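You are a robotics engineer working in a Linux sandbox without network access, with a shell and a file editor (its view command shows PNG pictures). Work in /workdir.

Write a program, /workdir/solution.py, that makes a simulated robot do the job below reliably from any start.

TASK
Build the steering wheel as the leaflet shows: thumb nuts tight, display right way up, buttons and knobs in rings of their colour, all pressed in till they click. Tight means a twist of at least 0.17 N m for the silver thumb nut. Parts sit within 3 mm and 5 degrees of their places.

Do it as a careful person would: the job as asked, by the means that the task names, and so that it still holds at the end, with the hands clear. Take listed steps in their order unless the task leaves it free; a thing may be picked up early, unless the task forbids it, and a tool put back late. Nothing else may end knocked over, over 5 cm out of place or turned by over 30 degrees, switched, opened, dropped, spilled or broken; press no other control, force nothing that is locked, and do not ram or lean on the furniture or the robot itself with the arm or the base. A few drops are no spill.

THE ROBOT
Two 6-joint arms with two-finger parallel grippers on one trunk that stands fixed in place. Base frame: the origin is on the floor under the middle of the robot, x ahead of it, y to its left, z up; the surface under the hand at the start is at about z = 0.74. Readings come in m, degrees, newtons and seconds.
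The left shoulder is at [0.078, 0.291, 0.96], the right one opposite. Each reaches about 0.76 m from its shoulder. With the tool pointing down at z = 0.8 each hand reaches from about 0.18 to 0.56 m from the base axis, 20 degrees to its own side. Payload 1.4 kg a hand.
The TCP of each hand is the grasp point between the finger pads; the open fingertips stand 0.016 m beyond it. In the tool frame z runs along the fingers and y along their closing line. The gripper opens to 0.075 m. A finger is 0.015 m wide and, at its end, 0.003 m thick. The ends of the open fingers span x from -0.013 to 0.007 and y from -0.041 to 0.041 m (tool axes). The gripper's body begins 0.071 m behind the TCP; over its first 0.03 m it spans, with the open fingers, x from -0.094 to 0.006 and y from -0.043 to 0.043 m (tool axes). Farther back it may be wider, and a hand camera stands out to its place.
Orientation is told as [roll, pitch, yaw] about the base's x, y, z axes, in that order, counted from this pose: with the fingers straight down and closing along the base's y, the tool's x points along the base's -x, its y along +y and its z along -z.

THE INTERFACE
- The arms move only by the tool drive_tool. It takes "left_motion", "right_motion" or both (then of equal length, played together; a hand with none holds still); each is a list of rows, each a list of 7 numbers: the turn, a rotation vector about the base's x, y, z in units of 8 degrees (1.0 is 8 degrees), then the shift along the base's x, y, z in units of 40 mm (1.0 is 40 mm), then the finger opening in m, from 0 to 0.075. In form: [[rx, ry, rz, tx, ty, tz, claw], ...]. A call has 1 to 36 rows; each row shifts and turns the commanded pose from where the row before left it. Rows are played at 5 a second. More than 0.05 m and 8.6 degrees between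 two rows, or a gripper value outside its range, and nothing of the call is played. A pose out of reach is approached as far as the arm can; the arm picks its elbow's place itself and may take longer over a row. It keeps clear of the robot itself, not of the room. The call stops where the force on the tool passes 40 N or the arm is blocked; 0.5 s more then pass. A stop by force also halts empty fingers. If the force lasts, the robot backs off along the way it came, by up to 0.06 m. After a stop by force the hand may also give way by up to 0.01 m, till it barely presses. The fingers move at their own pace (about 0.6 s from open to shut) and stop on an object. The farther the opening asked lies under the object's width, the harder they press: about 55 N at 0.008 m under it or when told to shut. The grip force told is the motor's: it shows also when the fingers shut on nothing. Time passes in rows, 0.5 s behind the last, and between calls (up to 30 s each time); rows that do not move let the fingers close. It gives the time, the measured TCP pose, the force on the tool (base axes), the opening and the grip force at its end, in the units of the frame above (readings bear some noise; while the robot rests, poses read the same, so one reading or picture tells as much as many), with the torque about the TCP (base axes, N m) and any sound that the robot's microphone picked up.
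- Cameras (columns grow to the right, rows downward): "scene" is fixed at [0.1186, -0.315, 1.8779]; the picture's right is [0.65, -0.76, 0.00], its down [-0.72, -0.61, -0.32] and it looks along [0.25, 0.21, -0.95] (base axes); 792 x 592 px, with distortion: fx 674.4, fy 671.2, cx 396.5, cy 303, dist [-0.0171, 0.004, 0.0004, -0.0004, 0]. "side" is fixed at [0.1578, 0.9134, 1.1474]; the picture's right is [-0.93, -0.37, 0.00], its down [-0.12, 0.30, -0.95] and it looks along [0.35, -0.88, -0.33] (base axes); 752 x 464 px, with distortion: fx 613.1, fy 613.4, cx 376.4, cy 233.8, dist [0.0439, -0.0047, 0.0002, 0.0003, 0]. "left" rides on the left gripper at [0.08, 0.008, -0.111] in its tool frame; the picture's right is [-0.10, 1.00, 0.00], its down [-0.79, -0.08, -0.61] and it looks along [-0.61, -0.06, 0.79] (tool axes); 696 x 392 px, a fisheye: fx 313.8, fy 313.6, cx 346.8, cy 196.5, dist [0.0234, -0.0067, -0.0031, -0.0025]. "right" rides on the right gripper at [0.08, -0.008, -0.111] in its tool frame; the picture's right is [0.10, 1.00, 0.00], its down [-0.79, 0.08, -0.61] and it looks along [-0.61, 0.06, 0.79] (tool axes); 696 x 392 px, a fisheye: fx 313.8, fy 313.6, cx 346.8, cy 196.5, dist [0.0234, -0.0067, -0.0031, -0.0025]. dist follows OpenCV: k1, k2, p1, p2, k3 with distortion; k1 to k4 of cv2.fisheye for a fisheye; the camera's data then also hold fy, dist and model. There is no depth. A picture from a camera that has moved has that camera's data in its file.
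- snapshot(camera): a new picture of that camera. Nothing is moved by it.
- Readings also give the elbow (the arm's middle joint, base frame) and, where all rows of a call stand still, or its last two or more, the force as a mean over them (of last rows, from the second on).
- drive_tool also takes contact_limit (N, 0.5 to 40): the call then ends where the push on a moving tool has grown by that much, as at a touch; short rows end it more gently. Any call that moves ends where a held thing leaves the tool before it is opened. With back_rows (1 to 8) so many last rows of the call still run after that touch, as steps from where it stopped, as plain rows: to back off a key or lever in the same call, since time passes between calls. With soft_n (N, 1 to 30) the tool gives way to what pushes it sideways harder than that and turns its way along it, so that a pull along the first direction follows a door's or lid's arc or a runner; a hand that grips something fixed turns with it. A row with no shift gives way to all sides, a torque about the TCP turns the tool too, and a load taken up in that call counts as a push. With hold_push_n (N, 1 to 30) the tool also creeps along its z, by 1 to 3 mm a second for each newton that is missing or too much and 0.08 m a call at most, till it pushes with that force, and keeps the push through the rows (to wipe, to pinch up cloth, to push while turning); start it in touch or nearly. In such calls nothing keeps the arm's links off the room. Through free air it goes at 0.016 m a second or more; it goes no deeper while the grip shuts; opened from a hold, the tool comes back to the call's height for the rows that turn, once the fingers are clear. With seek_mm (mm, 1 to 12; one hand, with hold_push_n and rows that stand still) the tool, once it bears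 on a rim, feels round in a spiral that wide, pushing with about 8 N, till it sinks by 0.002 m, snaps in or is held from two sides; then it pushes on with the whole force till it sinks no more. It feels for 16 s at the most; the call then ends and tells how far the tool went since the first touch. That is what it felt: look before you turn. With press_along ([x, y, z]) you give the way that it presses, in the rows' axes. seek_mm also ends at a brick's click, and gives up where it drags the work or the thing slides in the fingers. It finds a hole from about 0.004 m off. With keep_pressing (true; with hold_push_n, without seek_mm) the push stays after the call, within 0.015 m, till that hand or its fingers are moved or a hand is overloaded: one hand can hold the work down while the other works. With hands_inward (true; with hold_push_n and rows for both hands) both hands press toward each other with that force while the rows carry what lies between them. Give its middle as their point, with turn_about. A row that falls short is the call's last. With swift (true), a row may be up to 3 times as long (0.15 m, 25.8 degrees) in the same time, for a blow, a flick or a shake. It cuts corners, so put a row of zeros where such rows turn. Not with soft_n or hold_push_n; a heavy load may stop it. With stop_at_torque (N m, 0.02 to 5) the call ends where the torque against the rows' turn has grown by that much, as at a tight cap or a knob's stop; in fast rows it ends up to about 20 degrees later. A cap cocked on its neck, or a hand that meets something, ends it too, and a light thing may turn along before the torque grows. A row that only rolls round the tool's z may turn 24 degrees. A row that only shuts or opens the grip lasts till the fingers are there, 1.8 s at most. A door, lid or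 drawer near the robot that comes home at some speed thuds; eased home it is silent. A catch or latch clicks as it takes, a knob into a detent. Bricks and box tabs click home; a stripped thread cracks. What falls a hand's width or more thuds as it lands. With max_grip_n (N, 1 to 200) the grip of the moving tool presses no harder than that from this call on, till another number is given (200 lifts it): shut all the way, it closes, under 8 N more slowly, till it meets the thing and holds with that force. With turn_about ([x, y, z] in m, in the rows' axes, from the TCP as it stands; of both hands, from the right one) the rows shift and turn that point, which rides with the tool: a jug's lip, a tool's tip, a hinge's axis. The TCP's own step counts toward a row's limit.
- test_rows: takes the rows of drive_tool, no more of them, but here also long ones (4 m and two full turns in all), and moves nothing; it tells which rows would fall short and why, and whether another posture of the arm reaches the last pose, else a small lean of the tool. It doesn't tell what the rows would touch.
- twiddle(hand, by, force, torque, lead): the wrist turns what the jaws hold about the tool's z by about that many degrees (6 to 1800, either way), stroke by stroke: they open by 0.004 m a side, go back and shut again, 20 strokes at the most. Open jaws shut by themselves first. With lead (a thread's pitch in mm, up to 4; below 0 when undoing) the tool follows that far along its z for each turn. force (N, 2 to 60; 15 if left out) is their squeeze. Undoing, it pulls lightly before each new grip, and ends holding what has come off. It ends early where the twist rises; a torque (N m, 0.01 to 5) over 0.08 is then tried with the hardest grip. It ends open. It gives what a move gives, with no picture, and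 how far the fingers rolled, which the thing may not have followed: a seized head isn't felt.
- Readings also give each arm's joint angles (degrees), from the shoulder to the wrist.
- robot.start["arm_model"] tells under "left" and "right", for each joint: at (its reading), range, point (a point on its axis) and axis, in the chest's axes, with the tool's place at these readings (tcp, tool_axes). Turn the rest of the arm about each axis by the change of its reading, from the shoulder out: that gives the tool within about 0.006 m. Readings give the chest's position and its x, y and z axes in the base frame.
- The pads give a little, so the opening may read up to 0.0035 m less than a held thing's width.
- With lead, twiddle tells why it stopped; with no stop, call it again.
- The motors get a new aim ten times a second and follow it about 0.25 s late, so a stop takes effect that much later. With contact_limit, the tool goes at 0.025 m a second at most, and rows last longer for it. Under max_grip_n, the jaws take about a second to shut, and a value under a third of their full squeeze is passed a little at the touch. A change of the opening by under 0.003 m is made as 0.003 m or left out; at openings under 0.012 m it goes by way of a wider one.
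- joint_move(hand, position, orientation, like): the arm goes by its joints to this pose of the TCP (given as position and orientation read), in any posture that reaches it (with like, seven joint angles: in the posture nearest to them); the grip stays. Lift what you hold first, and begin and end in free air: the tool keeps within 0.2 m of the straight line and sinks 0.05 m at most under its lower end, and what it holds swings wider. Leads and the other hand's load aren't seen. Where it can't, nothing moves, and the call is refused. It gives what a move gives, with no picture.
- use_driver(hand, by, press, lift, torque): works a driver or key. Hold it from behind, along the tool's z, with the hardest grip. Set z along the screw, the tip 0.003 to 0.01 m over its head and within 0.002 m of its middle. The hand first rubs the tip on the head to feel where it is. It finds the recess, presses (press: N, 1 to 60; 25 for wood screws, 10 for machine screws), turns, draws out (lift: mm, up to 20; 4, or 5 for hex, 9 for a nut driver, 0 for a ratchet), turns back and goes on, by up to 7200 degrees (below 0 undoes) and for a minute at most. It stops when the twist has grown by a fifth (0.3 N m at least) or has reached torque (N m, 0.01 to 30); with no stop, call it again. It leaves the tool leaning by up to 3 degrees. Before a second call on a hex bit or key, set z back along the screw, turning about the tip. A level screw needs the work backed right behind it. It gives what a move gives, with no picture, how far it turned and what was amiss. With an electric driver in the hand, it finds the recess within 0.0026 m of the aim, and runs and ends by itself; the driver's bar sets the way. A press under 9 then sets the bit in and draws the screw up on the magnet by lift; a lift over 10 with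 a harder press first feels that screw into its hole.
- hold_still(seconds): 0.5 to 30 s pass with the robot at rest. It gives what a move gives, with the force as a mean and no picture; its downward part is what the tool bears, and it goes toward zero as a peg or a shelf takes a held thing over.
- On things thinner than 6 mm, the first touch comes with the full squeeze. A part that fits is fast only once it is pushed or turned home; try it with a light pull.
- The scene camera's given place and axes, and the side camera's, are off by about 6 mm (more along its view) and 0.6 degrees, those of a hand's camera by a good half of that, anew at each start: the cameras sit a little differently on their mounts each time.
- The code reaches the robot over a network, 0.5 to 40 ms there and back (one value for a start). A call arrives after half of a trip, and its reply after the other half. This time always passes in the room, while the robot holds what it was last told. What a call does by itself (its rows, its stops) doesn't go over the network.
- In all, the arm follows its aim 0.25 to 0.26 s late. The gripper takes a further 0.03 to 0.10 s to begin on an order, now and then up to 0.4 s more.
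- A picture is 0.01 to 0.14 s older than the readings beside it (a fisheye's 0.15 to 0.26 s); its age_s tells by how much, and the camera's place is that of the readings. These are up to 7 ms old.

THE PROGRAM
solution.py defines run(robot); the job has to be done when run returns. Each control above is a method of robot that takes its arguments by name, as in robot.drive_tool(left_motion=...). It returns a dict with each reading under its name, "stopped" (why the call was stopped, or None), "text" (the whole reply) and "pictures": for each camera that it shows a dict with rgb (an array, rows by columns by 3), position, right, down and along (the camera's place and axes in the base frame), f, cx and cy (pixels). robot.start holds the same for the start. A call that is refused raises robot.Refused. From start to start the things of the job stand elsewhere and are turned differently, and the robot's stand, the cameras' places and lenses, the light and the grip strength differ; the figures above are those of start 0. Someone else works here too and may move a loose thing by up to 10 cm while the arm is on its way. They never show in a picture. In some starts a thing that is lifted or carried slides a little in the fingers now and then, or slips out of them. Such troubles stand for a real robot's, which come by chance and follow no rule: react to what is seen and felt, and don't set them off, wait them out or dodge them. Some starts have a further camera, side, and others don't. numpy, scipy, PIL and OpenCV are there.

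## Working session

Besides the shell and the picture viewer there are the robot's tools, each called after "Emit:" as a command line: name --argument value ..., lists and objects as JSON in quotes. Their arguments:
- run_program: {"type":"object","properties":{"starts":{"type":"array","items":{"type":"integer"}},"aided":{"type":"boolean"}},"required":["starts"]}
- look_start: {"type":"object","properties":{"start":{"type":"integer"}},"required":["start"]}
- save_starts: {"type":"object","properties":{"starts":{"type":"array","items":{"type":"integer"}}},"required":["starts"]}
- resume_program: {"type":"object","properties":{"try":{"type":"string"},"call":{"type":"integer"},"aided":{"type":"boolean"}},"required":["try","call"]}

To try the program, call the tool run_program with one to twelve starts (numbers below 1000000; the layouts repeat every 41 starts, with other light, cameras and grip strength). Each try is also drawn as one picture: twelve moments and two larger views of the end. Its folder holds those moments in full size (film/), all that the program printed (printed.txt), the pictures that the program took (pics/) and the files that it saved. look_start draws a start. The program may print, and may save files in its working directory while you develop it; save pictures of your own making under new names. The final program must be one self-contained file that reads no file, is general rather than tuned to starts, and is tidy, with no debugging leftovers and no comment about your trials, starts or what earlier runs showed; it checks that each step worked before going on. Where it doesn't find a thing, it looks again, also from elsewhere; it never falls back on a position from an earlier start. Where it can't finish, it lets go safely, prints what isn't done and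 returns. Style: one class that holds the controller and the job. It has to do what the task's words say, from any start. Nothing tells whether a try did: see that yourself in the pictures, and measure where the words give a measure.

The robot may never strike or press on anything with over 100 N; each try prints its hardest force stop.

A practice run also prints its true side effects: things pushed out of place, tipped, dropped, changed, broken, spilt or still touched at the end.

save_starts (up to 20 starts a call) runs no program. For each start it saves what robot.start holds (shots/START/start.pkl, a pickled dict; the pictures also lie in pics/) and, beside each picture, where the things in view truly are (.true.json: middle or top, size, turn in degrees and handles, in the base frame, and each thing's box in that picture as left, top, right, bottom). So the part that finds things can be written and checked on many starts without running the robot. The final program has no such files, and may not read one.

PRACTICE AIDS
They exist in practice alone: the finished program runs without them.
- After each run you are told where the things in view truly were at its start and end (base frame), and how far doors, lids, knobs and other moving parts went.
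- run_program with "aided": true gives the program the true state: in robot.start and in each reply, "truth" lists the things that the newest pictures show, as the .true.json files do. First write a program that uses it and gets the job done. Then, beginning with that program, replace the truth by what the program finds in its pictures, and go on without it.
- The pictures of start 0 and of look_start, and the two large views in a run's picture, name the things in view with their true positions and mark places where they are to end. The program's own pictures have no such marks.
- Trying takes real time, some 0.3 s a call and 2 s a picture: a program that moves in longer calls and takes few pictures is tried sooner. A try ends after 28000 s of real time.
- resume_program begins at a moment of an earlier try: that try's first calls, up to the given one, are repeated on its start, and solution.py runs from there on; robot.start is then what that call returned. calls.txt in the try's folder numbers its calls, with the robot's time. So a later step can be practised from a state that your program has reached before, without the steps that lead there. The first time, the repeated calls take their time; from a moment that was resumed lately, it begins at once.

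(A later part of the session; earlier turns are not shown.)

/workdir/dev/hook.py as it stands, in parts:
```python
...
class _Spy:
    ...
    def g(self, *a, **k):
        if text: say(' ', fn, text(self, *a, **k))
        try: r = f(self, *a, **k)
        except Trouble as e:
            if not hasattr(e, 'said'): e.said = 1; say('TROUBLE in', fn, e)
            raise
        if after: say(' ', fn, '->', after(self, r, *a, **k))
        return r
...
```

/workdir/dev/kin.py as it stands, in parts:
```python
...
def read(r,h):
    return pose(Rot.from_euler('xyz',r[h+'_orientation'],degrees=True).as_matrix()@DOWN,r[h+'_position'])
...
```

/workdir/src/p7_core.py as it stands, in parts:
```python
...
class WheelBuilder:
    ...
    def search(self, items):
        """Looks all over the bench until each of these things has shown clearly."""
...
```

```bash
cd /workdir; sed -n '/^\[936\]/,/^\[938\]/p' runs/043_start325/log.txt | cut -c1-160; sed -n 1,140p dev/hook.py
```

```text
[936]    see r tray ok 0.87 n235 [ 0.9  0.6 -0.1 -0.3  0.1  0.1] sd [3.5 4.4 4.1 0.4 0.6 0.6] 
[936]    see r display ok 0.96 n178 [-0.8 -1.3  0.4  0.3 -0.1  0.3] sd [0.8 0.5 0.5 0.2 0.2 0.5] | true [ 650 -504  756] y-92 t0 bel-true [-1.8 -1.3 -0.6] y-92 
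[936]   plan -> right cost 4.14 tool [ 645 -500  772  -84   44   14] rel pitch 46 w47.5 relay
[936]   plan_draw -> None
[937]     d r n1 t2006 [ 579 -466  843  -34   30    2] e67  F [ 3.  -1.1 -0.4] tz 0.02 w58.0 g0   
[938]     d r n12 t2009 [ 631 -498  816  -83   44   15] e54  F [-1.3  0.3  0. ] tz 0.02 w58.0 g0   
# ---- practice hooks
import pickle, time as _time, traceback
np.set_printoptions(precision=1, suppress=True, linewidth=220)
U6 = np.array([1e3, 1e3, 1e3, 57.3, 57.3, 57.3])
_W = WheelBuilder
_state = dict(calls=0, truth=None, time=0.0, fails={})
_log = open('log.txt', 'w')
STATE, MAXFAIL, STOP_AFTER, PICS, MAXCALLS = None, 4, None, True, 1700
def say(*a): print(f"[{_state['calls']}]", *a, file=_log, flush=True)
NAMES = {'paddle bar': ('shift paddle bar', (0, -.4, 2)), 'spacer': ('wheel spacer', (0, -8, 7)), 'wheel plate': ('steering wheel plate', (0, 11, 2)), 'clamp plate': ('clamp plate', (0, -8, 4)), 'display': ('dash display', (0, 0, 4))}
for _c in BUTTONS: NAMES[_c + ' button'] = (_c + ' push button', (0, 0, .5))
for _c in KNOBS: NAMES[_c + ' knob'] = (_c + ' rotary knob', (0, 0, 3))
for _i in range(3): NAMES[f'thumb nut {_i + 1}'] = ('silver thumb nut', (0, 0, 6.3))
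def show(T): return np.r_[T[:3, 3] * 1e3, heading(T[:3, 0]), math.degrees(math.acos(min(T[2, 2], 1)))]
def showtool(T): return np.r_[T[:3, 3] * 1e3, wrap(heading(T[:3, 1]) - 90), math.degrees(math.atan2(-T[2, 0], -T[2, 2])), math.degrees(math.asin(T[2, 1]))]
def true_of(b, name, T=None):
    if name not in NAMES or not _state['truth'] or name not in b.value: return ''
    T = b.where(name) if T is None else T
    n, c = NAMES[name]; P = carry(T, np.array(c) * MM); L = [t for t in _state['truth'] if t['name'] == n]
    if not L: return ''
    t = min(L, key=lambda t: np.linalg.norm(P - t['centre']))
    return f"| true {(np.array(t['centre']) * 1e3).round().astype(int)} y{t['yaw']:.0f} t{t['tilt']} bel-true {(P - t['centre']) * 1e3} y{heading(T[:3, 0]):.0f} t{show(T)[4]:.0f}"
def _short(s):
    for a, c in (('the force on the tool changed by as much as was asked', 'TOUCH'), ("; the commanded pose now lies on the row's line, as far along as the tool got", ''), ('; the commanded pose is now the measured one', ''), ('stopped in ', ''), (' (right hand)', ''), (' (left hand)', '')): s = s.replace(a, c)
    return s
class _Spy:
    def __init__(s, robot): s._r = robot; s.start = robot.start; s.Refused = robot.Refused; _state['truth'] = robot.start.get('truth')
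    def __getattr__(s, name):
        f = getattr(s._r, name)
        def call(**kw):
            try: r = f(**kw)
            finally: _state['calls'] += 1
            if r.get('truth'): _state['truth'] = r['truth']
            _state['time'] = r.get('time', _state['time'])
            extra = {k.replace('the left tool ', '').replace('the right tool ', '')[:24]: v for k, v in r.items() if 'joints allow' not in k and k not in ('taken', 'stops so far', 'text', 'pictures', 'truth', 'stopped', 'time', 'chest position', 'chest axes') and not k.startswith(('left_', 'right_', 'left joints', 'right joints', 'taken', 'stopped in'))}
            if name == 'drive_tool':
                h = 'left' if 'left_motion' in kw else 'right'; o = {k: v for k, v in kw.items() if 'motion' not in k and k != 'press_along'}
                say(f"    d {h[0]} n{len(kw[h + '_motion'])} t{r['time']:.0f}", showtool(_state['b'].truly(h, r)).round().astype(int), 'e%.0f' % r.get(h + '_joint angles', [0] * 4)[3], o or '', 'F', np.array(r.get(h + '_mean force', r[h + '_contact_force'])), 'tz', r[h + '_torque'][2], 'w%.1f g%.0f' % (r[h + '_grip_width'] * 1e3, r[h + '_gripper_force']), 'HEARD ' + str(extra.pop('heard')) if 'heard' in extra else '', _short(r.get('stopped') or ''), extra or '')
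            elif 'heard' in r: say('    HEARD in', name, r['heard'])
            return r
        return call
_init = _W.__init__
def _init2(self, robot): _state['b'] = self; _init(self, _Spy(robot))
_W.truly = lambda b, h, r: b.true_arm(h, arm_angles(h, told_tool(r, h)))[0]
_W.__init__ = _init2
_KEYS = ('value', 'carrier', 'slot', 'angles', 'opening', 'told_mount', 'known', 'seated', 'blocks', 'false_places', 'brought', 'lost', 'failed_holds')
_snap = _W.snap
def _snap2(self, camera):
    v = _snap(self, camera); v['n'] = _state['calls']
    if PICS:
        v['draw'] = cv2.resize((255 * (v['picture']['rgb'] / 255.) ** .75).astype(np.uint8), None, fx=2, fy=2, interpolation=cv2.INTER_CUBIC)
        cv2.imwrite(f"o{v['n']:04d}.jpg", v['draw'][:, :, ::-1], [cv2.IMWRITE_JPEG_QUALITY, 80])
        pickle.dump(dict(picture={k: x for k, x in v['picture'].items() if k != 'rgb'}, name=camera, belief={k: getattr(self, k) for k in _KEYS}, spread=self.spread.astype(np.float32),
                     reading={k: x for k, x in self.reading.items() if k not in ('pictures', 'text', 'truth')}, truth=_state['truth']), open(f"s{v['n']:04d}.pkl", 'wb'))
    return v
_W.snap = _snap2
def _dots(b, view, name, shape, T, good):
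    if not PICS: return
    view['camera'] = b.where(view['name'] + ' camera')
    t = edge_table(view, shape or b.things[name]['shape'], T, b.screens(view, name), 3)
    if t is not None:
        ok = (t['weights'] * np.exp(-.5 * (t['offsets'] / .8) ** 2)).sum(1) > .2
        for p, o in zip(t['pixels'], ok): cv2.circle(view['draw'], tuple(np.round(((p + .5) * 2 - .5) * 8).astype(int)), 7, ((0, 255, 0) if good else (255, 255, 0)) if o else (255, 0, 255), -1, cv2.LINE_AA, 3)
        cv2.imwrite(f"o{view['n']:04d}.jpg", view['draw'][:, :, ::-1], [cv2.IMWRITE_JPEG_QUALITY, 80])
_observe = _W.observe
def _observe2(self, view, name, *a, **k):
    box, used = [], []; m, ac = self.measure, self.accept
    self.measure = lambda *a, **k: box.append(m(*a, **k)) or box[-1]
    self.accept = lambda f: (used.append(f), ac(f))
    try: good = _observe(self, view, name, *a, **k)
    finally: del self.measure, self.accept
    f = used[-1] if used else box[0]
    _dots(self, view, name, k.get('shape'), self.where(name), good)
    held = self.held and self.held['part']['name'] == name
    say(f"   see {view['name'][0]} {name} {'ok' if good else 'NO'}{' WIDE' if f is not box[0] else ''}", '/'.join('%.2f' % x['merit'] for x in box), f"n{f['count']}", f['step'] * U6, 'sd', np.sqrt(np.diag(f['doubt'])) * U6, true_of(self, name))
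    return good
_W.observe = _observe2
_note = _W.note
def _note2(self, view, s):
    _note(self, view, s); n = s['item']['name']; _dots(self, view, n, None, self.where(n), True)
    say(f"   spot {view['name'][0]} {n} {s['score']:.2f} p{s['paint']:.2f} e{s['share']:.2f} r{s['rest']}", show(self.where(n)).round().astype(int), true_of(self, n))
_W.note = _note2
def _trace(fn, text=None, after=None):
    f = getattr(_W, fn)
    def g(self, *a, **k):
        if text: say(' ', fn, text(self, *a, **k))
        try: r = f(self, *a, **k)
        except Trouble as e:
            if not hasattr(e, 'said'): e.said = 1; say('TROUBLE in', fn, e)
            raise
        if after: say(' ', fn, '->', after(self, r, *a, **k))
        return r
    setattr(_W, fn, g)
_trace('plan', after=lambda b, w, p, *a, **k: w and f"{w['hand']} cost {w['cost']:.2f} tool {showtool(b.resting(p) @ w['poses']).round().astype(int)} rel pitch {math.degrees(math.acos(-w['poses'][2, 2])):.0f} w{w['widths'] * 1e3:.1f} " + ('seat' if w['straight'] else 'relay' if 'lying' in w else 'ROUGH %.0f %.0f' % tuple(np.degrees(np.arcsin(w['poses'][[0, 2], 1])))))
_trace('plan_load', after=lambda b, w, a: f"sq{b.held.get('square')} w{b.held['width'] * 1e3:.1f} " + ('seat' if w is None else f"place {show(w).round().astype(int)} tool {showtool(b.load_at(w)).round().astype(int)}"))
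_trace('plan_drag', after=lambda b, r, p: f"{r[0]} tool {showtool(r[1]).round().astype(int)} move {r[2] * 1e3} from {show(b.resting(p)).round().astype(int)} to {show(r[3]).round().astype(int)}")
_trace('search', lambda b, items: [i['name'] for i in items][:4], lambda b, r, items: ['missing'] + [i['name'] for i in items if i['name'] not in b.known])
_trace('height_over_seat', after=lambda b, r: '%.1f' % (r * 1e3))
_trace('look_at_work', after=lambda b, r, h: (step_between(b.seat_of(b.held['part']), b.where(b.held['part']['name']))[:3] * 1e3, 'tilt %.1f' % show(b.where(b.held['part']['name']))[4]))
_trace('seen_at_seat', after=lambda b, r, h, p: (None if r is None else r * U6, true_of(b, p['name'], b.seat_of(p))))
_trace('plan_strokes', after=lambda b, r, p: (r[0], 'pitch %.0f' % showtool(r[1])[4], round(r[2]), round(r[3])))
for _fn in ('pick', 'locate', 'confirm', 'advance', 'approach', 'inspect', 'insert', 'seat', 'tighten', 'travel', 'drive'): _trace(_fn)
_trace('plan_draw', after=lambda b, r, p: r and f"{r[0]['name']} {r[1]} tool {showtool(r[2]).round().astype(int)} move {r[3] * 1e3} board {show(b.where(r[0]['name']))}")
for _fn in ('draw', 'recover', 'lay_down', 'release', 'press_home', 'drag', 'distrust', 'press', 'set_down', 'check_over'):
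    if hasattr(_W, _fn): _trace(_fn, lambda *a, **k: '')
_work = _W.work_on
def _work2(self, part, aside=False):
    n = part['name']
    if n in self.done: return True
    if STOP_AFTER and STOP_AFTER in self.done or _state['calls'] > MAXCALLS: raise Trouble('enough')
    if _state['fails'].get(n, 0) >= MAXFAIL:
        if part['kind'] == 'plate': raise Trouble('gave up on ' + n)
        say('GIVE UP', n); print('GIVE UP', n); self.done.append(n); self.known -= {n} - set(self.seated); return True
    d = {k: v for k, v in self.__dict__.items() if k not in ('robot', 'parts', 'fixtures', 'things') and not callable(v)}
    d['reading'] = {k: v for k, v in self.reading.items() if k not in ('pictures', 'truth')}; d['calls'] = _state['calls']
    if not self.held: pickle.dump(d, open(f"c{_state['calls']:04d}.pkl", 'wb'))
    say('====', n, 'aside' * aside, 't%.0f' % _state['time'])
    ok = _work(self, part, aside)
    if not ok: _state['fails'][n] = _state['fails'].get(n, 0) + 1
    return ok
_W.work_on = _work2
_over = _W.check_over
def _over2(self):
    gone = [n for n in self.done if _state['fails'].get(n, 0) >= MAXFAIL]; self.done = [n for n in self.done if n not in gone]; _over(self); self.done += gone
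_W.check_over = _over2
_hemmed = _W.is_hemmed_in
_W.is_hemmed_in = lambda self, part: not self.seated and _hemmed(self, part)
def restore(robot):
    import base64, zlib
    d = pickle.loads(zlib.decompress(base64.b64decode(STATE))); _state['calls'] = d.pop('calls')
    b = WheelBuilder.__new__(WheelBuilder); b.__dict__.update(d); b.robot = _Spy(robot); _state['b'] = b
    if isinstance(b.seated, list): b.seated = {n: .0065 for n in b.seated}; b.efforts = b.presses; b.overturned = set()
    for h in HANDS:
        if h + ' stand' not in b.value:
            b.believe(h + ' stand', np.zeros(6), STAND); b.value[h + ' stand'] = np.r_[-b.stand(h), 0, 0, 0]
    b.drawn, b.empty_places, b.unseated = dict(getattr(b, 'drawn', None) or {}), getattr(b, 'empty_places', []), getattr(b, 'unseated', {n: 0 for n in b.failed_holds})
    b.misfits = getattr(b, 'misfits', set()); b.lost = getattr(b, 'lost', set()); b.patience = getattr(b, 'patience', {n: 20 for n in b.failed_holds})
    if isinstance(b.false_places, dict): b.tried_places = {n: [] for n in b.false_places}; b.false_places = []
    b.fixtures, b.parts = make_fixtures(), make_parts(); b.things = {i['name']: i for i in b.fixtures + b.parts}; b.survey = lambda: None
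    return b
```

```bash
cd /workdir; cat > dev/disp4.py <<'E'
import glob,re,sys
for f in sorted(glob.glob('/workdir/runs/0[34][0-9]_start*/log.txt')):
    run=f.split('/')[-2]
    if int(run[:3])<34: continue
    L=open(f).read().split('\n'); cur=None
    idx=[i for i,l in enumerate(L) if '====' in l]+[len(L)]
    for a,b in zip(idx,idx[1:]):
        if '==== display' not in L[a]: continue
        S=L[a:b]; pl=[i for i,l in enumerate(S) if ' plan ->' in l and 'None' not in l]
        if not pl: continue
        plan=S[pl[-1]]; w=g=None; out='ok'; tl=[]
        for k in S[pl[-1]:]:
            mm=re.search(r' n1 .* w([\d.]+) g(\d+)',k)
            if mm and int(mm.group(2))>20 and w is None: w,g=mm.groups()
            if 'TROUBLE' in k and out=='ok': out=k.split('TROUBLE')[1][:60]
            mt=re.search(r'see . display .*true \[[^]]*\] y-?\d+ t(\d+)',k)
            if mt and w: tl.append(mt.group(1))
        p=re.search(r'tool \[([^]]*)\] (.*)',plan)
        if w and float(w)>1: print(run,re.match(r'\[(\d+)',plan).group(1),','.join(p.group(1).split()[3:]),p.group(2),'| w',w,'g',g,'tilt',','.join(tl[:4]),out)
E
python dev/disp4.py | awk '{$1=$1};1' | cut -c1-190 > v/disp4.txt; wc -l v/disp4.txt; grep -v "ROUGH" v/disp4.txt | grep -v "w44.0" | sed 's/_start/ /; s/rel pitch//' | tail -70; echo; grep -v "ROUGH" v/disp4.txt | grep -c "w44.0";  grep "w44.0" v/disp4.txt | grep -v " ok$"
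```

```text
127 v/disp4.txt
034 66 870 98,30,-12  32 w46.9 seat | w 45.9 g 53 tilt 2 in drive the display slipped out of the fingers
034 69 758 -82,24,8  25 w46.5 seat | w 44.8 g 54 tilt 1 in drive the display slipped out of the fingers
034 70 573 48,48,-20  51 w47.8 relay | w 47.6 g 56 tilt 2,1 ok
034 72 887 -67,36,8  37 w46.0 relay | w 44.9 g 57 tilt 3,3 ok
034 72 914 -15,50,8  50 w46.0 seat | w 44.5 g 56 tilt 1 in drive the display slipped out of the fingers
034 72 957 -36,50,8  50 w46.0 seat | w 45.1 g 58 tilt 1,2,1,0 ok
034 75 694 65,36,-8  37 w45.5 seat | w 43.8 g 56 tilt 6 in drive the display slipped out of the fingers
034 75 785 -60,40,8  41 w45.5 seat | w 43.5 g 56 tilt 10,1 ok
034 75 809 19,36,8  37 w45.5 seat | w 44.5 g 56 tilt 1,0,0,0 ok
034 76 485 -55,48,10  49 w46.7 relay | w 45.4 g 53 tilt 2,1 ok
034 76 510 52,48,-18  50 w47.8 seat | w 46.5 g 57 tilt 3 in drive the display slipped out of the fingers
034 76 586 52,48,-18  50 w47.8 seat | w 46.5 g 57 tilt 0,1,0,0 ok
034 77 610 83,24,-8  25 w46.5 seat | w 45.2 g 51 tilt 1 in drive the display slipped out of the fingers
035 82 831 82,24,-8  25 w46.5 seat | w 44.9 g 55 tilt 1,1,1,0 ok
035 84 1176 -72,48,16  50 w47.7 seat | w 46.8 g 55 tilt 3,2 ok
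035 84 1200 -50,48,16  50 w47.7 seat | w 46.8 g 55 tilt 1,1 ok
035 84 1221 28,48,16  50 w47.7 seat | w 46.0 g 55 tilt 1,1,1,0 ok
035 87 945 -100,24,-8  25 w45.5 seat | w 44.8 g 60 tilt 1,1,1,0 ok
035 88 940 88,30,-8  31 w46.5 seat | w 44.8 g 56 tilt 2,1,1,1 ok
035 89 931 76,24,-10  26 w46.7 seat | w 45.3 g 52 tilt 1,0,1,1 ok
035 91 891 25,48,-8  49 w45.5 seat | w 44.9 g 60 tilt 1,1,1,0 ok
035 93 1083 72,36,-18  40 w47.8 seat | w 46.4 g 55 tilt 1,0,1,1 in confirm the display does not sit at its seat
039 217 943 77,24,-8  25 w46.5 seat | w 45.0 g 55 tilt 1,1,0,0 ok
039 218 937 7,44,-10  45 w46.7 seat | w 45.2 g 57 tilt 1,1,1,0 ok
039 219 916 -1,44,8  45 w45.5 seat | w 43.7 g 58 tilt 6,0,0,0 ok
039 220 1044 82,30,-10  31 w46.7 seat | w 45.2 g 55 tilt 0,1,1,1 ok
039 221 973 -111,50,12  51 w46.9 seat | w 46.0 g 54 tilt 3 in drive the display slipped out of the fingers
039 221 1036 -72,50,12  51 w46.9 seat | w 45.4 g 54 tilt 2,2,1,0 in insert the display has turned in the fingers
039 221 1079 48,50,12  51 w46.9 seat | w 45.6 g 54 tilt 1,1 ok
039 221 1102 48,50,12  51 w46.9 seat | w 45.8 g 54 tilt 0,0 ok
039 221 1125 46,45,21  54 w46.9 seat | w 45.4 g 55 tilt 10,7,1,1 in confirm the display does not sit at its seat
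039 221 1175 -70,44,16  46 w47.7 seat | w 46.5 g 54 tilt 6,1,1,1 ok
039 222 933 90,36,-8  37 w46.5 seat | w 45.1 g 52 tilt 1,1,1,1 ok
039 223 957 -90,30,8  31 w45.5 relay | w 44.4 g 52 tilt 0,0 ok
039 223 982 92,40,-8  41 w46.5 seat | w 44.8 g 49 tilt 0,0,0,1 ok
039 224 923 -76,24,8  25 w46.0 relay | w 44.2 g 50 tilt 1,1 ok
039 224 948 92,40,-8  41 w46.5 seat | w 46.0 g 50 tilt 1,0,0,0 ok
039 243 1080 90,44,-14  46 w47.5 seat | w 45.2 g 57 tilt 0,0,1,0 in insert the display has turned in the fingers
039 243 1122 32,44,-14  46 w47.5 seat | w 45.2 g 57 tilt 1,1,1,0 ok
039 244 1024 -32,48,16  50 w47.7 seat | w 45.4 g 55 tilt 1,1,1,1 ok
040 117 44 -55,48,10  49 w46.7 relay | w 45.2 g 58 tilt 1,0 ok
041 121 82 -74,40,14  42 w47.5 relay | w 45.1 g 55 tilt 3,1 ok
041 122 64 -91,24,12  27 w46.9 relay | w 45.5 g 55 tilt 1,0 ok
041 163 67 -91,24,12  27 w46.9 relay | w 44.5 g 55 tilt 6,4 ok
041 202 96 -86,44,12  45 w46.9 relay | w 45.1 g 57 tilt 1,1 ok
041 204 62 -88,36,12  38 w46.9 relay | w 44.8 g 55 tilt 0,0 ok
042 121 65 -64,48,14  50 w47.5 relay | w 45.1 g 54 tilt 1,8 ok
042 122 65 -83,30,12  32 w46.9 relay | w 45.9 g 55 tilt 0,1 ok
042 163 66 -83,30,12  32 w46.9 relay | w 45.2 g 54 tilt 1,1 ok
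042 202 98 -85,44,12  45 w46.9 relay | w 44.8 g 57 tilt 0,0 ok
043 309 920 70,36,-8  37 w45.5 seat | w 43.1 g 58 tilt 8,2 ok
043 309 942 41,36,-8  37 w45.5 seat | w 44.3 g 58 tilt 1,1,0,0 ok
043 311 912 82,24,-8  25 w46.5 seat | w 44.8 g 57 tilt 2,1,1,0 ok
043 312 934 98,30,-12  32 w46.9 seat | w 45.0 g 52 tilt 0,2,1,1 ok
043 314 889 -100,24,8  25 w45.5 seat | w 44.6 g 52 tilt 0,0 ok
043 314 911 -60,30,8  31 w45.5 seat | w 44.0 g 52 tilt 1,0,0,0 ok
043 315 868 -82,24,8  25 w46.5 seat | w 45.0 g 54 tilt 1,3,1,1 ok
043 318 936 -64,36,8  37 w46.5 relay | w 44.4 g 58 tilt 0,1 ok
043 318 962 -52,44,10  45 w46.7 seat | w 44.9 g 57 tilt 1,1,1,0 in insert the display does not go in
043 318 1088 -52,44,10  45 w46.7 seat | w 45.1 g 57 tilt 1,1,0,0 ok
043 321 976 59,36,-8  37 w46.5 seat | w 44.9 g 56 tilt 1,0,0,0 ok
043 323 983 82,24,-8  25 w46.5 seat | w 44.9 g 50 tilt 1,1,1,1 ok
043 325 936 -84,44,14  46 w47.5 relay | w 45.4 g 57 tilt 1 in drive the display slipped out of the fingers
043 325 1028 51,40,-14  42 w47.5 seat | w 45.2 g 57 tilt 1 in drive the display slipped out of the fingers
043 325 1093 -68,48,-12  49 w46.9 seat | w 45.2 g 57 tilt 3 in drive the display slipped out of the fingers
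043 325 1111 -61,48,-12  49 w46.9 seat | w 45.2 g 57 tilt in drive the display slipped out of the fingers
043 325 1192 -48,48,-12  49 w46.9 seat | w 45.2 g 56 tilt 0,0,1,1 ok
043 327 1001 -86,40,12  41 w46.9 relay | w 45.2 g 54 tilt 1,1 ok
043 327 1025 92,44,-12  45 w46.9 seat | w 45.2 g 54 tilt 1,4,1 in insert the display has turned in the fingers
043 327 1050 -8,48,-12  49 w46.9 seat | w 45.2 g 55 tilt 1,2,1,0 ok

19
034_start62 409 87,12,0 rel pitch 12 w44.0 seat | w 43.2 g 50 tilt 1 in drive the display slipped out of the fingers
034_start70 598 1,40,0 rel pitch 40 w44.0 seat | w 43.4 g 56 tilt 1 in drive the display slipped out of the fingers
034_start74 626 -61,-16,0 rel pitch 16 w44.0 seat | w 43.5 g 57 tilt 1 in drive the display slipped out of the fingers
034_start78 877 -94,-16,0 rel pitch 16 w44.0 seat | w 43.4 g 60 tilt 3 in drive the display slipped out of the fingers
```

```bash
cd /workdir; grep -h "TROUBLE.*slipped" runs/03[4-9]_start*/log.txt runs/04*_start*/log.txt | sed 's/.*drive the //; s/ slipped.*//' | sort | uniq -c | sort -rn; echo; grep  "TROUBLE.*slipped" runs/03[4-9]_start*/log.txt runs/04*_start*/log.txt | sed 's/runs\///; s/\/log.txt:/ /; s/TROUBLE.*drive the //; s/ slipped.*//' | awk '{k=$1; $1=""; a[k]=a[k] $0} END{for(k in a) print k, a[k]}' | sort; cat dev/slips.py | head -30
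```

```text
     19 display
     15 left grip
     14 right grip
     11 purple knob
      6 thumb nut 2
      6 thumb nut 1
      5 spacer
      4 white button
      4 red button
      4 green button
      3 gold knob
      1 orange button
      1 clamp plate
      1 blue button

034_start62  [85] spacer [294] thumb nut 1 [347] right grip [422] display [545] purple knob [693] red button [888] left grip
034_start63  [357] thumb nut 2 [463] left grip [603] orange button [700] display [762] purple knob [912] right grip
034_start64  [287] thumb nut 1 [432] display [536] right grip [660] left grip [691] left grip [746] red button [861] purple knob
034_start66  [407] thumb nut 2 [487] right grip [661] gold knob [755] white button [885] display [1068] left grip
034_start69  [117] spacer [308] thumb nut 1 [364] left grip [424] left grip [586] right grip [771] display [813] display [996] green button
034_start70  [284] thumb nut 1 [364] white button [502] purple knob [520] purple knob [611] display [711] left grip [957] right grip
034_start72  [422] thumb nut 2 [498] left grip [634] green button [711] purple knob [927] display [1035] right grip
034_start74  [285] thumb nut 1 [401] purple knob [639] display [715] right grip [889] left grip [1133] red button
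034_start75  [201] clamp plate [382] thumb nut 2 [562] left grip [707] display [860] purple knob [979] right grip [1120] white button
034_start76  [361] thumb nut 2 [415] right grip [523] display [684] green button [809] left grip [830] left grip [939] gold knob
034_start77  [335] thumb nut 1 [393] right grip [623] display [684] gold knob [760] left grip [932] red button
034_start78  [333] thumb nut 2 [451] purple knob [558] right grip [638] left grip [786] white button [890] display
035_start84  [823] green button
035_start86  [127] spacer
035_start91  [797] purple knob
039_start220  [586] blue button
039_start221  [984] display [1352] right grip [1376] right grip
043_start312  [172] spacer
043_start321  [174] spacer
043_start323  [891] purple knob
043_start325  [950] display [1039] display [1064] display [1104] display [1120] display
import re,glob,sys
for f in sorted(glob.glob(f'/workdir/runs/{sys.argv[1]}_start*/log.txt')):
    L=open(f).read().split('\n'); tag=f.split('/')[3]
    for i,l in enumerate(L):
        m=re.search(r'TROUBLE in drive the (.*) slipped',l)
        if m:
            n=m[1]; sp=[x for x in L[i:] if re.search(f'spot . {n} ',x)][:3]
            print(tag,l.split()[0],n)
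            for x in sp: print('     ',re.sub(r' +',' ',x).replace('[ ','[').replace(n,'').split('bel-true')[0][:130])
```

```bash
cd /workdir; grep "====\|TROUBLE\|plan ->\|plan_load" runs/043_start318/log.txt | sed -n '/==== display/,/==== left/p' | cut -c1-150; dev/L 043 318 972 1075 190 | grep -v "see r wheel\|see l wheel"
```

```text
[931] ==== display  t1974
[931]   plan -> right cost 2.11 tool [ 644 -341  774  -64   36    8] rel pitch 37 w46.5 relay
[936]   plan -> right cost 2.12 tool [ 644 -342  773  -64   36    8] rel pitch 37 w46.5 relay
[949]   plan_load -> sqTrue w44.4 place [ 436 -162  748  -60    0] tool [ 433 -160  771  -56   36    8]
[956] ==== display  t2023
[956]   plan -> left cost 0.84 tool [ 431 -159  770  -52   44   10] rel pitch 45 w46.7 seat
[962]   plan -> left cost 0.82 tool [ 433 -157  770  -52   44   10] rel pitch 45 w46.7 seat
[972]   plan_load -> sqTrue w44.9 seat
[1036] TROUBLE in insert the display does not go in
[1037] TROUBLE in plan_load the display is held askew
[1041] TROUBLE in lay_down something is in the way under the display
[1042] TROUBLE in plan_load the display is held askew
[1046] TROUBLE in lay_down something is in the way under the display
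[1047] TROUBLE in plan_load the display is held askew
[1051] TROUBLE in lay_down something is in the way under the display
[1055] ==== display  t2257
[1055]   plan -> left cost 1.02 tool [ 436 -161  783  -51   50    8] rel pitch 49 w46.5 seat
[1060]   plan -> right cost 3.24 tool [ 449 -170  765  -24  -16    0] rel pitch 16 w62.0 ROUGH -24 -0
[1065]   plan -> right cost 3.03 tool [ 449 -170  764  -24  -16    0] rel pitch 16 w62.0 ROUGH -24 -0
[1075]   plan_load -> sqTrue w44.0 place [ 346 -216  748  -60    0] tool [ 348 -220  764  -60  -14    3]
[1083] ==== display  t2316
[1083]   plan -> left cost 0.74 tool [ 341 -213  770  -52   44   10] rel pitch 45 w46.7 seat
[1088]   plan -> left cost 0.73 tool [ 345 -213  770  -52   44   10] rel pitch 45 w46.7 seat
[1098]   plan_load -> sqTrue w45.1 seat
[1121] ==== left grip  t2382
[972] see l display ok 0.75/0.78 n299 [-0.8 -0.7 0.3 -1.1 2.4 -4.2] sd [1.2 1.3 1.5 2.5 2.2 1.6] | true [437 -158 777] y-60 t1 bel-true [0.8 -0.7 3.1] y-59 t1
[972] plan_load -> sqTrue w44.9 seat
[973] d l n14 t2060 [595 63 876 -80 44 10] e47 F [0.1 0.6 0.] tz 0.01 w44.9 g57 
[975] see l display ok 0.65/0.65 n300 [-0.1 -0.1 -0. -0.1 0.1 -0.] sd [0.3 0.5 0.3 0.4 0.4 0.3] | true [597 60 860] y-88 t1 bel-true [1. -0.2 -1.3] y-88 t1
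[975] look_at_work -> (([-2.3, 4. , 54.6]), 'tilt 1.1')
[976] d l n8 t2065 [596 63 853 -80 45 10] e52 {'contact_limit': 15} F [-1.1 0.8 -0.7] tz 0.02 w44.9 g57 
[978] see l display ok 0.59/0.49 n300 [-0.1 0. -0. 0. 0. 0.1] sd [0.2 0.4 0.3 0.4 0.3 0.3] | true [598 59 834] y-88 t0 bel-true [-0. 0.4 0.4] y-88 t1
[978] look_at_work -> (([-1.7, 3.2, 28.5]), 'tilt 0.8')
[979] d l n5 t2068 [596 62 841 -81 45 10] e52 {'contact_limit': 15} F [1.1 0.2 0.6] tz 0.03 w44.9 g56 
[981] see l display ok 0.53/0.49 n299 [-0. -0.2 -0. -0.1 0. 0.1] sd [0.2 0.4 0.3 0.4 0.3 0.3] | true [598 58 821] y-90 t0 bel-true [0.1 0.5 0.1] y-90 t0
[981] look_at_work -> (([-1.7, 2.2, 15.2]), 'tilt 0.4')
[982] d l n6 t2073 [597 62 837 -81 45 10] e52 {'contact_limit': 15} F [-2.4 0.3 -1.2] tz 0.03 w44.9 g56 
[983] d l n7 t2074 [599 58 831 -82 46 11] e53 {'hold_push_n': 3} F [-2. 0.7 2.7] tz 0.0 w44.7 g55 
[984] d l n6 t2076 [600 58 831 -82 46 11] e53 {'hold_push_n': 3} F [-4.2 1.6 3.6] tz 0.0 w44.7 g56 
[986] see l display NO 0.45/0.48 n298 [-0.1 -0.1 -0. 1. 0.2 0.5] sd [0.2 0.4 0.3 0.4 0.3 0.3] | true [603 55 814] y-89 t1 bel-true [-0.5 -0.4 -1.7] y-90 t1
[986] look_at_work -> (([3.6, -1.2, 8.4]), 'tilt 1.5')
[986] height_over_seat -> 7.7
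[987] d l n2 t2096 [591 58 824 -85 48 15] e63 {'hold_push_n': 8, 'seek_mm': 5} F [-0. 0.7 7.7] tz 0.24 w44.2 g53 {'went since the first tou': [-0.0066, 0.0002, -0.005]}
[988] see l display ok WIDE 0.27/0.48 n316 [-2.2 14.8 2.4 2.1 -0.6 4.4] sd [1.3 4. 3.9 8.7 2.7 3.4] | true [598 54 809] y-90 t7 bel-true [-5.3 13.9 -1.] y-90 t5
[988] look_at_work -> (([-3.8, 12.7, 6.3]), 'tilt 5.7')
[988] height_over_seat -> inf
[989] d l n6 t2100 [591 58 825 -86 48 15] e63 {'hold_push_n': 2} F [3.5 -0.5 4.7] tz 0.13 w44.2 g52 
[990] d l n9 t2102 [578 65 844 -86 45 12] e60 F [3. 0.1 -1.8] tz 0.08 w44.2 g53 
[991] see l display NO 0.16/0.40 n298 [-0.3 -0.2 -0.2 -1.5 -0.2 0.8] sd [0.2 0.4 0.3 0.4 0.3 0.3] | true [581 61 824] y-91 t3 bel-true [-0.7 -0.1 1.2] y-95 t1
[991] look_at_work -> (([-18.9, 5.4, 19.1]), 'tilt 1.2')
[992] d l n8 t2105 [589 62 853 -82 44 8] e50 {'contact_limit': 15} F [-2.5 -0.3 0.] tz -0.02 w44.2 g53 
[994] see l display NO 0.08/0.42 n297 [-0.3 0. -0.1 1.1 -0.7 3.2] sd [0.2 0.4 0.4 0.6 0.4 0.3] | true [590 59 835] y-86 t2 bel-true [0.3 -0.8 -0.4] y-90 t2
[994] look_at_work -> (([-9.2, 3.3, 30.3]), 'tilt 2.3')
[995] d l n6 t2109 [591 62 841 -81 44 9] e52 {'contact_limit': 15} F [-2.6 0.8 0.1] tz 0.01 w44.2 g52 
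[997] see l display NO 0.16/0.43 n299 [-0.3 -0. -0.1 1. -0.8 3.3] sd [0.3 0.5 0.4 0.7 0.4 0.4] | true [592 59 822] y-85 t2 bel-true [0.5 -0.3 -0.1] y-90 t2
[997] look_at_work -> (([-7.2, 2.8, 16.5]), 'tilt 2.0')
[998] d l n7 t2113 [594 62 835 -81 44 10] e53 {'contact_limit': 15} F [-2.3 1.2 0.1] tz -0.01 w44.2 g52 
[999] d l n5 t2114 [596 62 836 -81 45 10] e53 {'contact_limit': 15} F [0. 0.3 0.6] tz -0.03 w44.0 g52 
[1000] d l n7 t2116 [600 59 832 -81 46 11] e54 {'hold_push_n': 3} F [-0.8 0.7 2.8] tz -0.02 w44.0 g52 
[1001] d l n6 t2118 [599 58 832 -81 46 11] e54 {'hold_push_n': 3} F [-1.3 1. 4.2] tz -0.01 w44.0 g52 
[1003] see l display NO 0.18/0.39 n297 [-0.1 -0.2 -0.3 0.8 -0.8 3.6] sd [0.3 0.5 0.4 0.8 0.5 0.5] | true [603 54 814] y-86 t3 bel-true [-0.9 0.9 -0.6] y-90 t1
[1003] look_at_work -> (([3. , -1.9, 8.9]), 'tilt 1.3')
[1003] height_over_seat -> 8.5
[1004] d l n2 t2137 [601 59 829 -80 48 7] e49 {'hold_push_n': 8, 'seek_mm': 7} F [-1.9 0.8 8.2] tz -0.02 w44.2 g53 {'went since the first tou': [0.0008, 0.0013, -0.0009]}
[1006] see l display NO 0.16/0.34 n294 [0.2 -0.6 -0.4 1.9 -0.2 2.9] sd [0.3 0.5 0.4 0.8 0.5 0.4] | true [602 55 813] y-83 t2 bel-true [1.2 -0.3 -2.5] y-88 t4
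[1006] look_at_work -> (([2.8, -1.9, 8.1]), 'tilt 4.9')
[1006] height_over_seat -> 6.6
[1007] d l n6 t2142 [611 65 833 -80 45 10] e47 {'hold_push_n': 2} F [-5. 1.8 5.3] tz 0.0 w44.2 g52 
[1008] d l n8 t2144 [611 66 853 -79 45 10] e44 F [-0.5 -0.4 -1.4] tz -0.01 w44.2 g53 
[1010] see l display NO 0.18/0.37 n295 [-1.4 -0.8 2. -1.2 -0.5 1.1] sd [0.3 0.5 0.4 0.8 0.5 0.4] | true [611 61 833] y-82 t4 bel-true [2.7 1.4 1.3] y-88 t0
[1010] look_at_work -> (([12.2, 5.1, 27.2]), 'tilt 0.6')
[1011] d l n6 t2149 [595 64 850 -81 44 10] e50 {'contact_limit': 15} F [4.4 -0.3 -0.3] tz 0.0 w44.2 g53 
[1013] see l display NO 0.08/0.38 n298 [0. -0.7 -0.4 2.2 -0.7 4.] sd [0.3 0.5 0.5 0.9 0.5 0.5] | true [598 63 831] y-83 t4 bel-true [-1. -2. 0.4] y-89 t1
[1013] look_at_work -> (([-1. , 6.9, 26.2]), 'tilt 1.1')
[1014] d l n5 t2153 [597 63 845 -81 44 11] e52 {'contact_limit': 15} F [1.3 -0.2 0.] tz 0.02 w44.2 g53 
[1016] see l display ok WIDE 0.12/0.45 n270 [-5.7 3. 11.3 9.3 -1.9 -2.6] sd [1.2 4. 4. 8.8 2.9 3.1] | true [600 60 827] y-84 t4 bel-true [-5.8 2.5 10.1] y-92 t10
[1016] look_at_work -> (([-4.7, 7. , 32.9]), 'tilt 9.8')
[1017] d l n29 t2161 [600 61 831 -77 54 6] e59 {'contact_limit': 15} F [-3.4 3.9 9.9] tz 0.08 w44.0 g52 
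[1018] d l n6 t2163 [601 60 829 -77 54 6] e59 {'contact_limit': 15} F [-7.4 5.4 9.7] tz 0.1 w44.0 g52 
[1019] d l n5 t2165 [601 60 829 -77 54 6] e59 {'contact_limit': 15} F [-4.1 7. 12.2] tz 0.06 w44.0 g52 
[1020] d l n5 t2166 [602 60 828 -77 54 6] e59 {'contact_limit': 15} F [-9.9 7.1 12.6] tz 0.02 w44.0 g52 
[1021] d l n7 t2168 [602 59 831 -77 54 7] e58 {'hold_push_n': 3} F [-5.2 4.1 6.5] tz -0.01 w44.0 g52 
[1022] see l display NO 0.01/0.35 n265 [0.1 -1.2 -0.1 -0.3 -0.1 -0.] sd [0.6 1.2 0.3 0.4 0.3 0.9] | true [604 54 814] y-80 t2 bel-true [-4.9 2.7 9.7] y-90 t0
[1022] look_at_work -> (([-0.3, 1.5, 19.3]), 'tilt 0.5')
[1022] height_over_seat -> 18.7
[1023] d l n2 t2187 [612 56 830 -78 56 12] e62 {'hold_push_n': 8, 'seek_mm': 9} F [-2.2 1.5 7.8] tz 0.01 w44.0 g52 {'went since the first tou': [0.0106, -0.0037, 0.0002]}
[1024] see l display NO 0.00/0.32 n264 [-0.5 -0.3 -0. 0.1 0.1 0.8] sd [0.6 1.2 0.3 0.4 0.3 0.9] | true [616 50 814] y-79 t4 bel-true [-6.5 3.5 8.4] y-91 t5
[1024] look_at_work -> (([11.7, -2.3, 19.4]), 'tilt 5.8')
[1024] height_over_seat -> inf
[1025] d l n6 t2191 [612 56 831 -78 56 12] e62 {'hold_push_n': 2} F [2.8 -0.4 4.2] tz 0.02 w44.0 g51 
[1026] d l n6 t2193 [602 62 834 -78 53 9] e62 F [0.4 -0.1 -0.5] tz -0.01 w44.0 g52 
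[1027] see l display NO -0.01/0.41 n265 [-0.1 -0.6 -0.7 0.5 -0.1 1.] sd [0.6 1.2 0.3 0.4 0.3 0.9] | true [604 57 816] y-78 t4 bel-true [-5.3 2.7 11.1] y-90 t2
[1027] look_at_work -> (([-0.8, 4. , 21.]), 'tilt 1.9')
[1028] d l n6 t2197 [598 64 840 -77 52 6] e58 {'contact_limit': 15} F [-4.3 0.2 -0.6] tz 0.0 w44.0 g51 
[1029] see l display NO 0.14/0.41 n35 [-0.5 -0.1 -0. -0. -0. 0.8] sd [0.6 1.2 0.4 0.6 0.4 0.9] | true [599 58 823] y-78 t5 bel-true [-3.7 4.1 9.7] y-89 t2
[1029] look_at_work -> (([-4.5, 5. , 28.7]), 'tilt 1.5')
[1030] d l n6 t2200 [601 60 833 -77 53 7] e58 {'contact_limit': 15} F [-0.7 0.4 3.1] tz 0.0 w44.0 g51 
[1031] see l display NO 0.01/0.41 n264 [-0.5 -0.5 0.4 -0.1 0. 0.6] sd [0.6 1.2 0.4 0.7 0.4 0.9] | true [603 55 815] y-78 t3 bel-true [-5.3 3. 10.8] y-90 t0
[1031] look_at_work -> (([-2. , 2. , 21.4]), 'tilt 0.5')
[1032] d l n8 t2205 [604 57 832 -78 55 7] e58 {'contact_limit': 15} F [-2.9 1.8 6.6] tz -0.05 w44.0 g51 
[1033] d l n6 t2206 [604 57 831 -78 55 7] e59 {'contact_limit': 15} F [-0.9 1.4 8.] tz -0.04 w44.0 g52 
[1034] d l n7 t2208 [604 57 830 -78 55 7] e58 {'contact_limit': 15} F [-5.5 2.5 8.3] tz -0.04 w44.0 g51 
[1035] d l n7 t2210 [604 57 830 -78 55 7] e59 {'contact_limit': 15} F [-4.5 1.9 9.1] tz -0.07 w44.0 g52 
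[1036] d l n7 t2212 [604 62 834 -77 53 7] e58 F [1.5 -1.1 2.3] tz 0.01 w44.0 g52 
[1036] TROUBLE in insert the display does not go in
[1036] recover 
[1037] d l n6 t2214 [591 69 858 -76 50 5] e58 F [2.3 -0.1 -0.9] tz -0.05 w44.0 g51 
[1037] TROUBLE in plan_load the display is held askew
[1037] lay_down 
[1038] d l n15 t2219 [435 -153 789 -47 51 7] e85 F [1.7 -0.6 0.5] tz 0.01 w44.0 g52 
[1039] see l display NO 0.15/0.35 n265 [0.6 0.2 -2.8 1.8 1.8 2.6] sd [0.9 1. 0.4 0.6 0.6 0.9] | true [438 -155 766] y-49 t4 bel-true [-4.4 -2. 15.] y-59 t2
[1040] d l n7 t2222 [439 -157 775 -47 53 7] e85 {'contact_limit': 15} F [0.5 -0.3 1.6] tz -0.04 w44.0 g52 
[1041] d l n8 t2224 [441 -160 774 -47 54 7] e85 {'hold_push_n': 3} F [-1.1 1.1 2.7] tz -0.08 w44.0 g51 
[1041] TROUBLE in lay_down something is in the way under the display
[1041] recover 
[1042] d l n6 t2226 [435 -158 801 -47 53 7] e85 F [-0.9 0.7 -0.9] tz -0.02 w44.0 g52 
[1042] TROUBLE in plan_load the display is held askew
[1042] lay_down 
[1043] d l n4 t2228 [437 -156 791 -47 53 7] e85 F [0.4 0.1 0.4] tz 0.0 w44.0 g52 
[1044] see l display NO 0.21/0.34 n268 [-0.2 0.1 0.1 0.1 0.2 0.6] sd [0.9 1. 0.4 0.6 0.6 0.9] | true [440 -158 768] y-48 t3 bel-true [-4.7 -1.3 14.9] y-59 t1
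[1045] d l n7 t2230 [439 -159 774 -47 54 7] e85 {'contact_limit': 15} F [0.2 -0.1 0.2] tz 0.01 w44.0 g52 
[1046] d l n8 t2232 [443 -161 773 -47 55 7] e85 {'hold_push_n': 3} F [-1.4 1.3 2.6] tz -0.01 w44.0 g51 
[1046] TROUBLE in lay_down something is in the way under the display
[1046] recover 
[1047] d l n6 t2234 [436 -160 802 -47 53 7] e85 F [0.6 -0.4 -1.6] tz 0.0 w44.0 g52 
[1047] TROUBLE in plan_load the display is held askew
[1047] lay_down 
[1048] d l n4 t2236 [437 -155 789 -47 52 7] e84 F [-1.2 0.9 0.3] tz 0.01 w44.0 g51 
[1049] see l display NO 0.21/0.35 n265 [0.5 -1. -0. 0.1 0.1 0.6] sd [0.9 1. 0.4 0.6 0.6 0.9] | true [440 -157 767] y-48 t4 bel-true [-4.5 -1.3 14.2] y-59 t2
[1050] d l n7 t2239 [440 -158 775 -47 53 7] e85 {'contact_limit': 15} F [-0.3 0.9 1.1] tz -0.01 w44.0 g52 
[1051] d l n8 t2241 [442 -161 774 -47 54 7] e84 {'hold_push_n': 3} F [-1.6 1.9 2.6] tz -0.01 w44.0 g51 
[1051] TROUBLE in lay_down something is in the way under the display
[1051] set_down 
[1052] d l n30 t2248 [443 -162 773 -47 55 7] e84 {'hold_push_n': 3} F [-1.4 1.4 3.9] tz 0.01 w44.0 g51 
[1053] d l n30 t2254 [444 -162 774 -47 55 7] e84 {'hold_push_n': 3} F [-1.5 1.1 3.9] tz 0.01 w44.0 g50 
[1053] release 
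[1054] d l n1 t2255 [444 -162 774 -47 55 7] e84 F [-0.4 -2.2 6.1] tz 0.39 w55.9 g0 
[1055] d l n6 t2257 [438 -161 804 -47 54 7] e85 F [0.5 -0.5 -1.2] tz -0.02 w55.9 g0 
[1055] ==== display t2257
[1055] plan -> left cost 1.02 tool [436 -161 783 -51 50 8] rel pitch 49 w46.5 seat
[1056] d l n9 t2260 [375 -141 862 -22 30 0] e57 F [-1.1 4.7 -0.8] tz 0.01 w74.8 g0 
[1057] see l tray ok 0.94 n140 [-0.4 -1.5 0.7 -0.3 0.2 -0.1] sd [5. 5.3 7.2 0.6 0.5 0.5] 
[1057] spot l display 0.81 p0.83 e0.98 r0 [448 -165 748 -48 0] | true [448 -165 752] y-48 t0 bel-true [0.4 -0.4 -0.] y-48 t0
[1058] d l n12 t2264 [435 -97 847 -79 29 0] e53 F [-3.4 2.5 -0.9] tz 0.05 w74.8 g0 
[1060] see l tray ok 1.00 n106 [0.4 -0.2 1.3 -0.1 0.1 0.3] sd [4.9 4.6 6.7 0.5 0.6 0.5] 
[1060] see l display ok 0.90 n178 [0. -0.2 -0.2 0.3 -0.1 -0.] sd [1.1 1.1 1. 0.3 0.3 0.4] | true [448 -165 752] y-48 t0 bel-true [0.5 -0.5 -0.] y-48 t0
[1060] plan -> right cost 3.24 tool [449 -170 765 -24 -16 0] rel pitch 16 w62.0 ROUGH -24 -0
[1061] d l n28 t2276 [171 562 968 69 8 0] e101 F [-0.1 0.3 0.1] tz -0.03 w74.8 g0 
[1062] d r n22 t2280 [435 -199 868 63 10 0] e92 F [-2.3 -0.8 0.5] tz -0.05 w75.0 g0 
[1063] see r tray ok 0.98 n165 [-0.8 0.5 -3.7 -0.1 0.3 0.3] sd [4.3 4.4 4.4 0.4 0.7 0.5] 
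[1063] spot r display 0.87 p0.87 e1.01 r0 [448 -165 748 -48 0] | true [448 -165 752] y-48 t0 bel-true [0.4 -0. -0.] y-48 t0
[1064] d r n14 t2285 [415 -164 865 -10 10 0] e95 F [0.8 1.4 0.1] tz 0.03 w75.0 g0 
[1065] see r tray ok 1.01 n100 [-1. -2.1 -1.1 -0. 0.1 -0.2] sd [3.9 4.2 4.1 0.4 0.6 0.5] 
[1065] see r display ok 0.99 n181 [0.4 0.2 -0.5 0.4 0. -0.] sd [1.1 0.8 1.1 0.3 0.2 0.4] | true [448 -165 752] y-48 t0 bel-true [0.4 0.1 -0.2] y-48 t0
[1065] plan -> right cost 3.03 tool [449 -170 764 -24 -16 0] rel pitch 16 w62.0 ROUGH -24 -0
[1066] d r n1 t2291 [414 -163 864 -10 10 0] e95 F [1. 0.5 -0.5] tz 0.02 w75.0 g0 
[1067] d r n8 t2293 [452 -171 811 -23 -15 0] e57 F [-3.3 -0.2 0.6] tz 0.02 w75.0 g0 
[1068] see r display ok 0.96 n236 [-5.6 -0.9 -1. 0.6 1. 0.] sd [3.1 2.8 2.7 0.4 0.6 0.5] | true [448 -165 752] y-48 t0 bel-true [0. -0. -0.1] y-48 t0
[1069] d r n8 t2295 [448 -170 789 -24 -16 0] e60 {'contact_limit': 15} F [-0.4 0.1 0.7] tz 0.02 w75.0 g0 
[1070] see r display ok 0.96 n262 [0.5 0.1 -0.9 0.9 0. 0.2] sd [1.5 1.1 1.4 0.4 0.4 0.2] | true [448 -165 752] y-48 t0 bel-true [-0.1 -0.1 -0.2] y-48 t1
[1071] d r n6 t2297 [449 -170 775 -24 -16 0] e60 {'contact_limit': 15} F [0.4 -0.1 0.] tz 0.02 w75.0 g0 
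[1072] d r n6 t2299 [448 -170 766 -24 -16 0] e61 {'contact_limit': 15} F [-1.5 -0.1 0.7] tz -0.04 w75.0 g0 
[1073] d r n1 t2300 [448 -169 766 -24 -17 1] e60 F [0.5 -0.3 2.7] tz 0.0 w44.0 g57 
[1074] d r n6 t2302 [449 -169 795 -24 -16 1] e59 F [-0.1 0.6 -1.2] tz -0.03 w44.0 g57 
[1075] see r display ok 0.89 n297 [-2.2 0.5 2.3 2.8 2.5 3.6] sd [1.4 1.1 1.5 1.8 2.8 1.5] | true [444 -169 780] y-25 t2 bel-true [0.1 1.6 2.8] y-25 t3
[1075] plan_load -> sqTrue w44.0 place [346 -216 748 -60 0] tool [348 -220 764 -60 -14 3]
[1075] lay_down 
```

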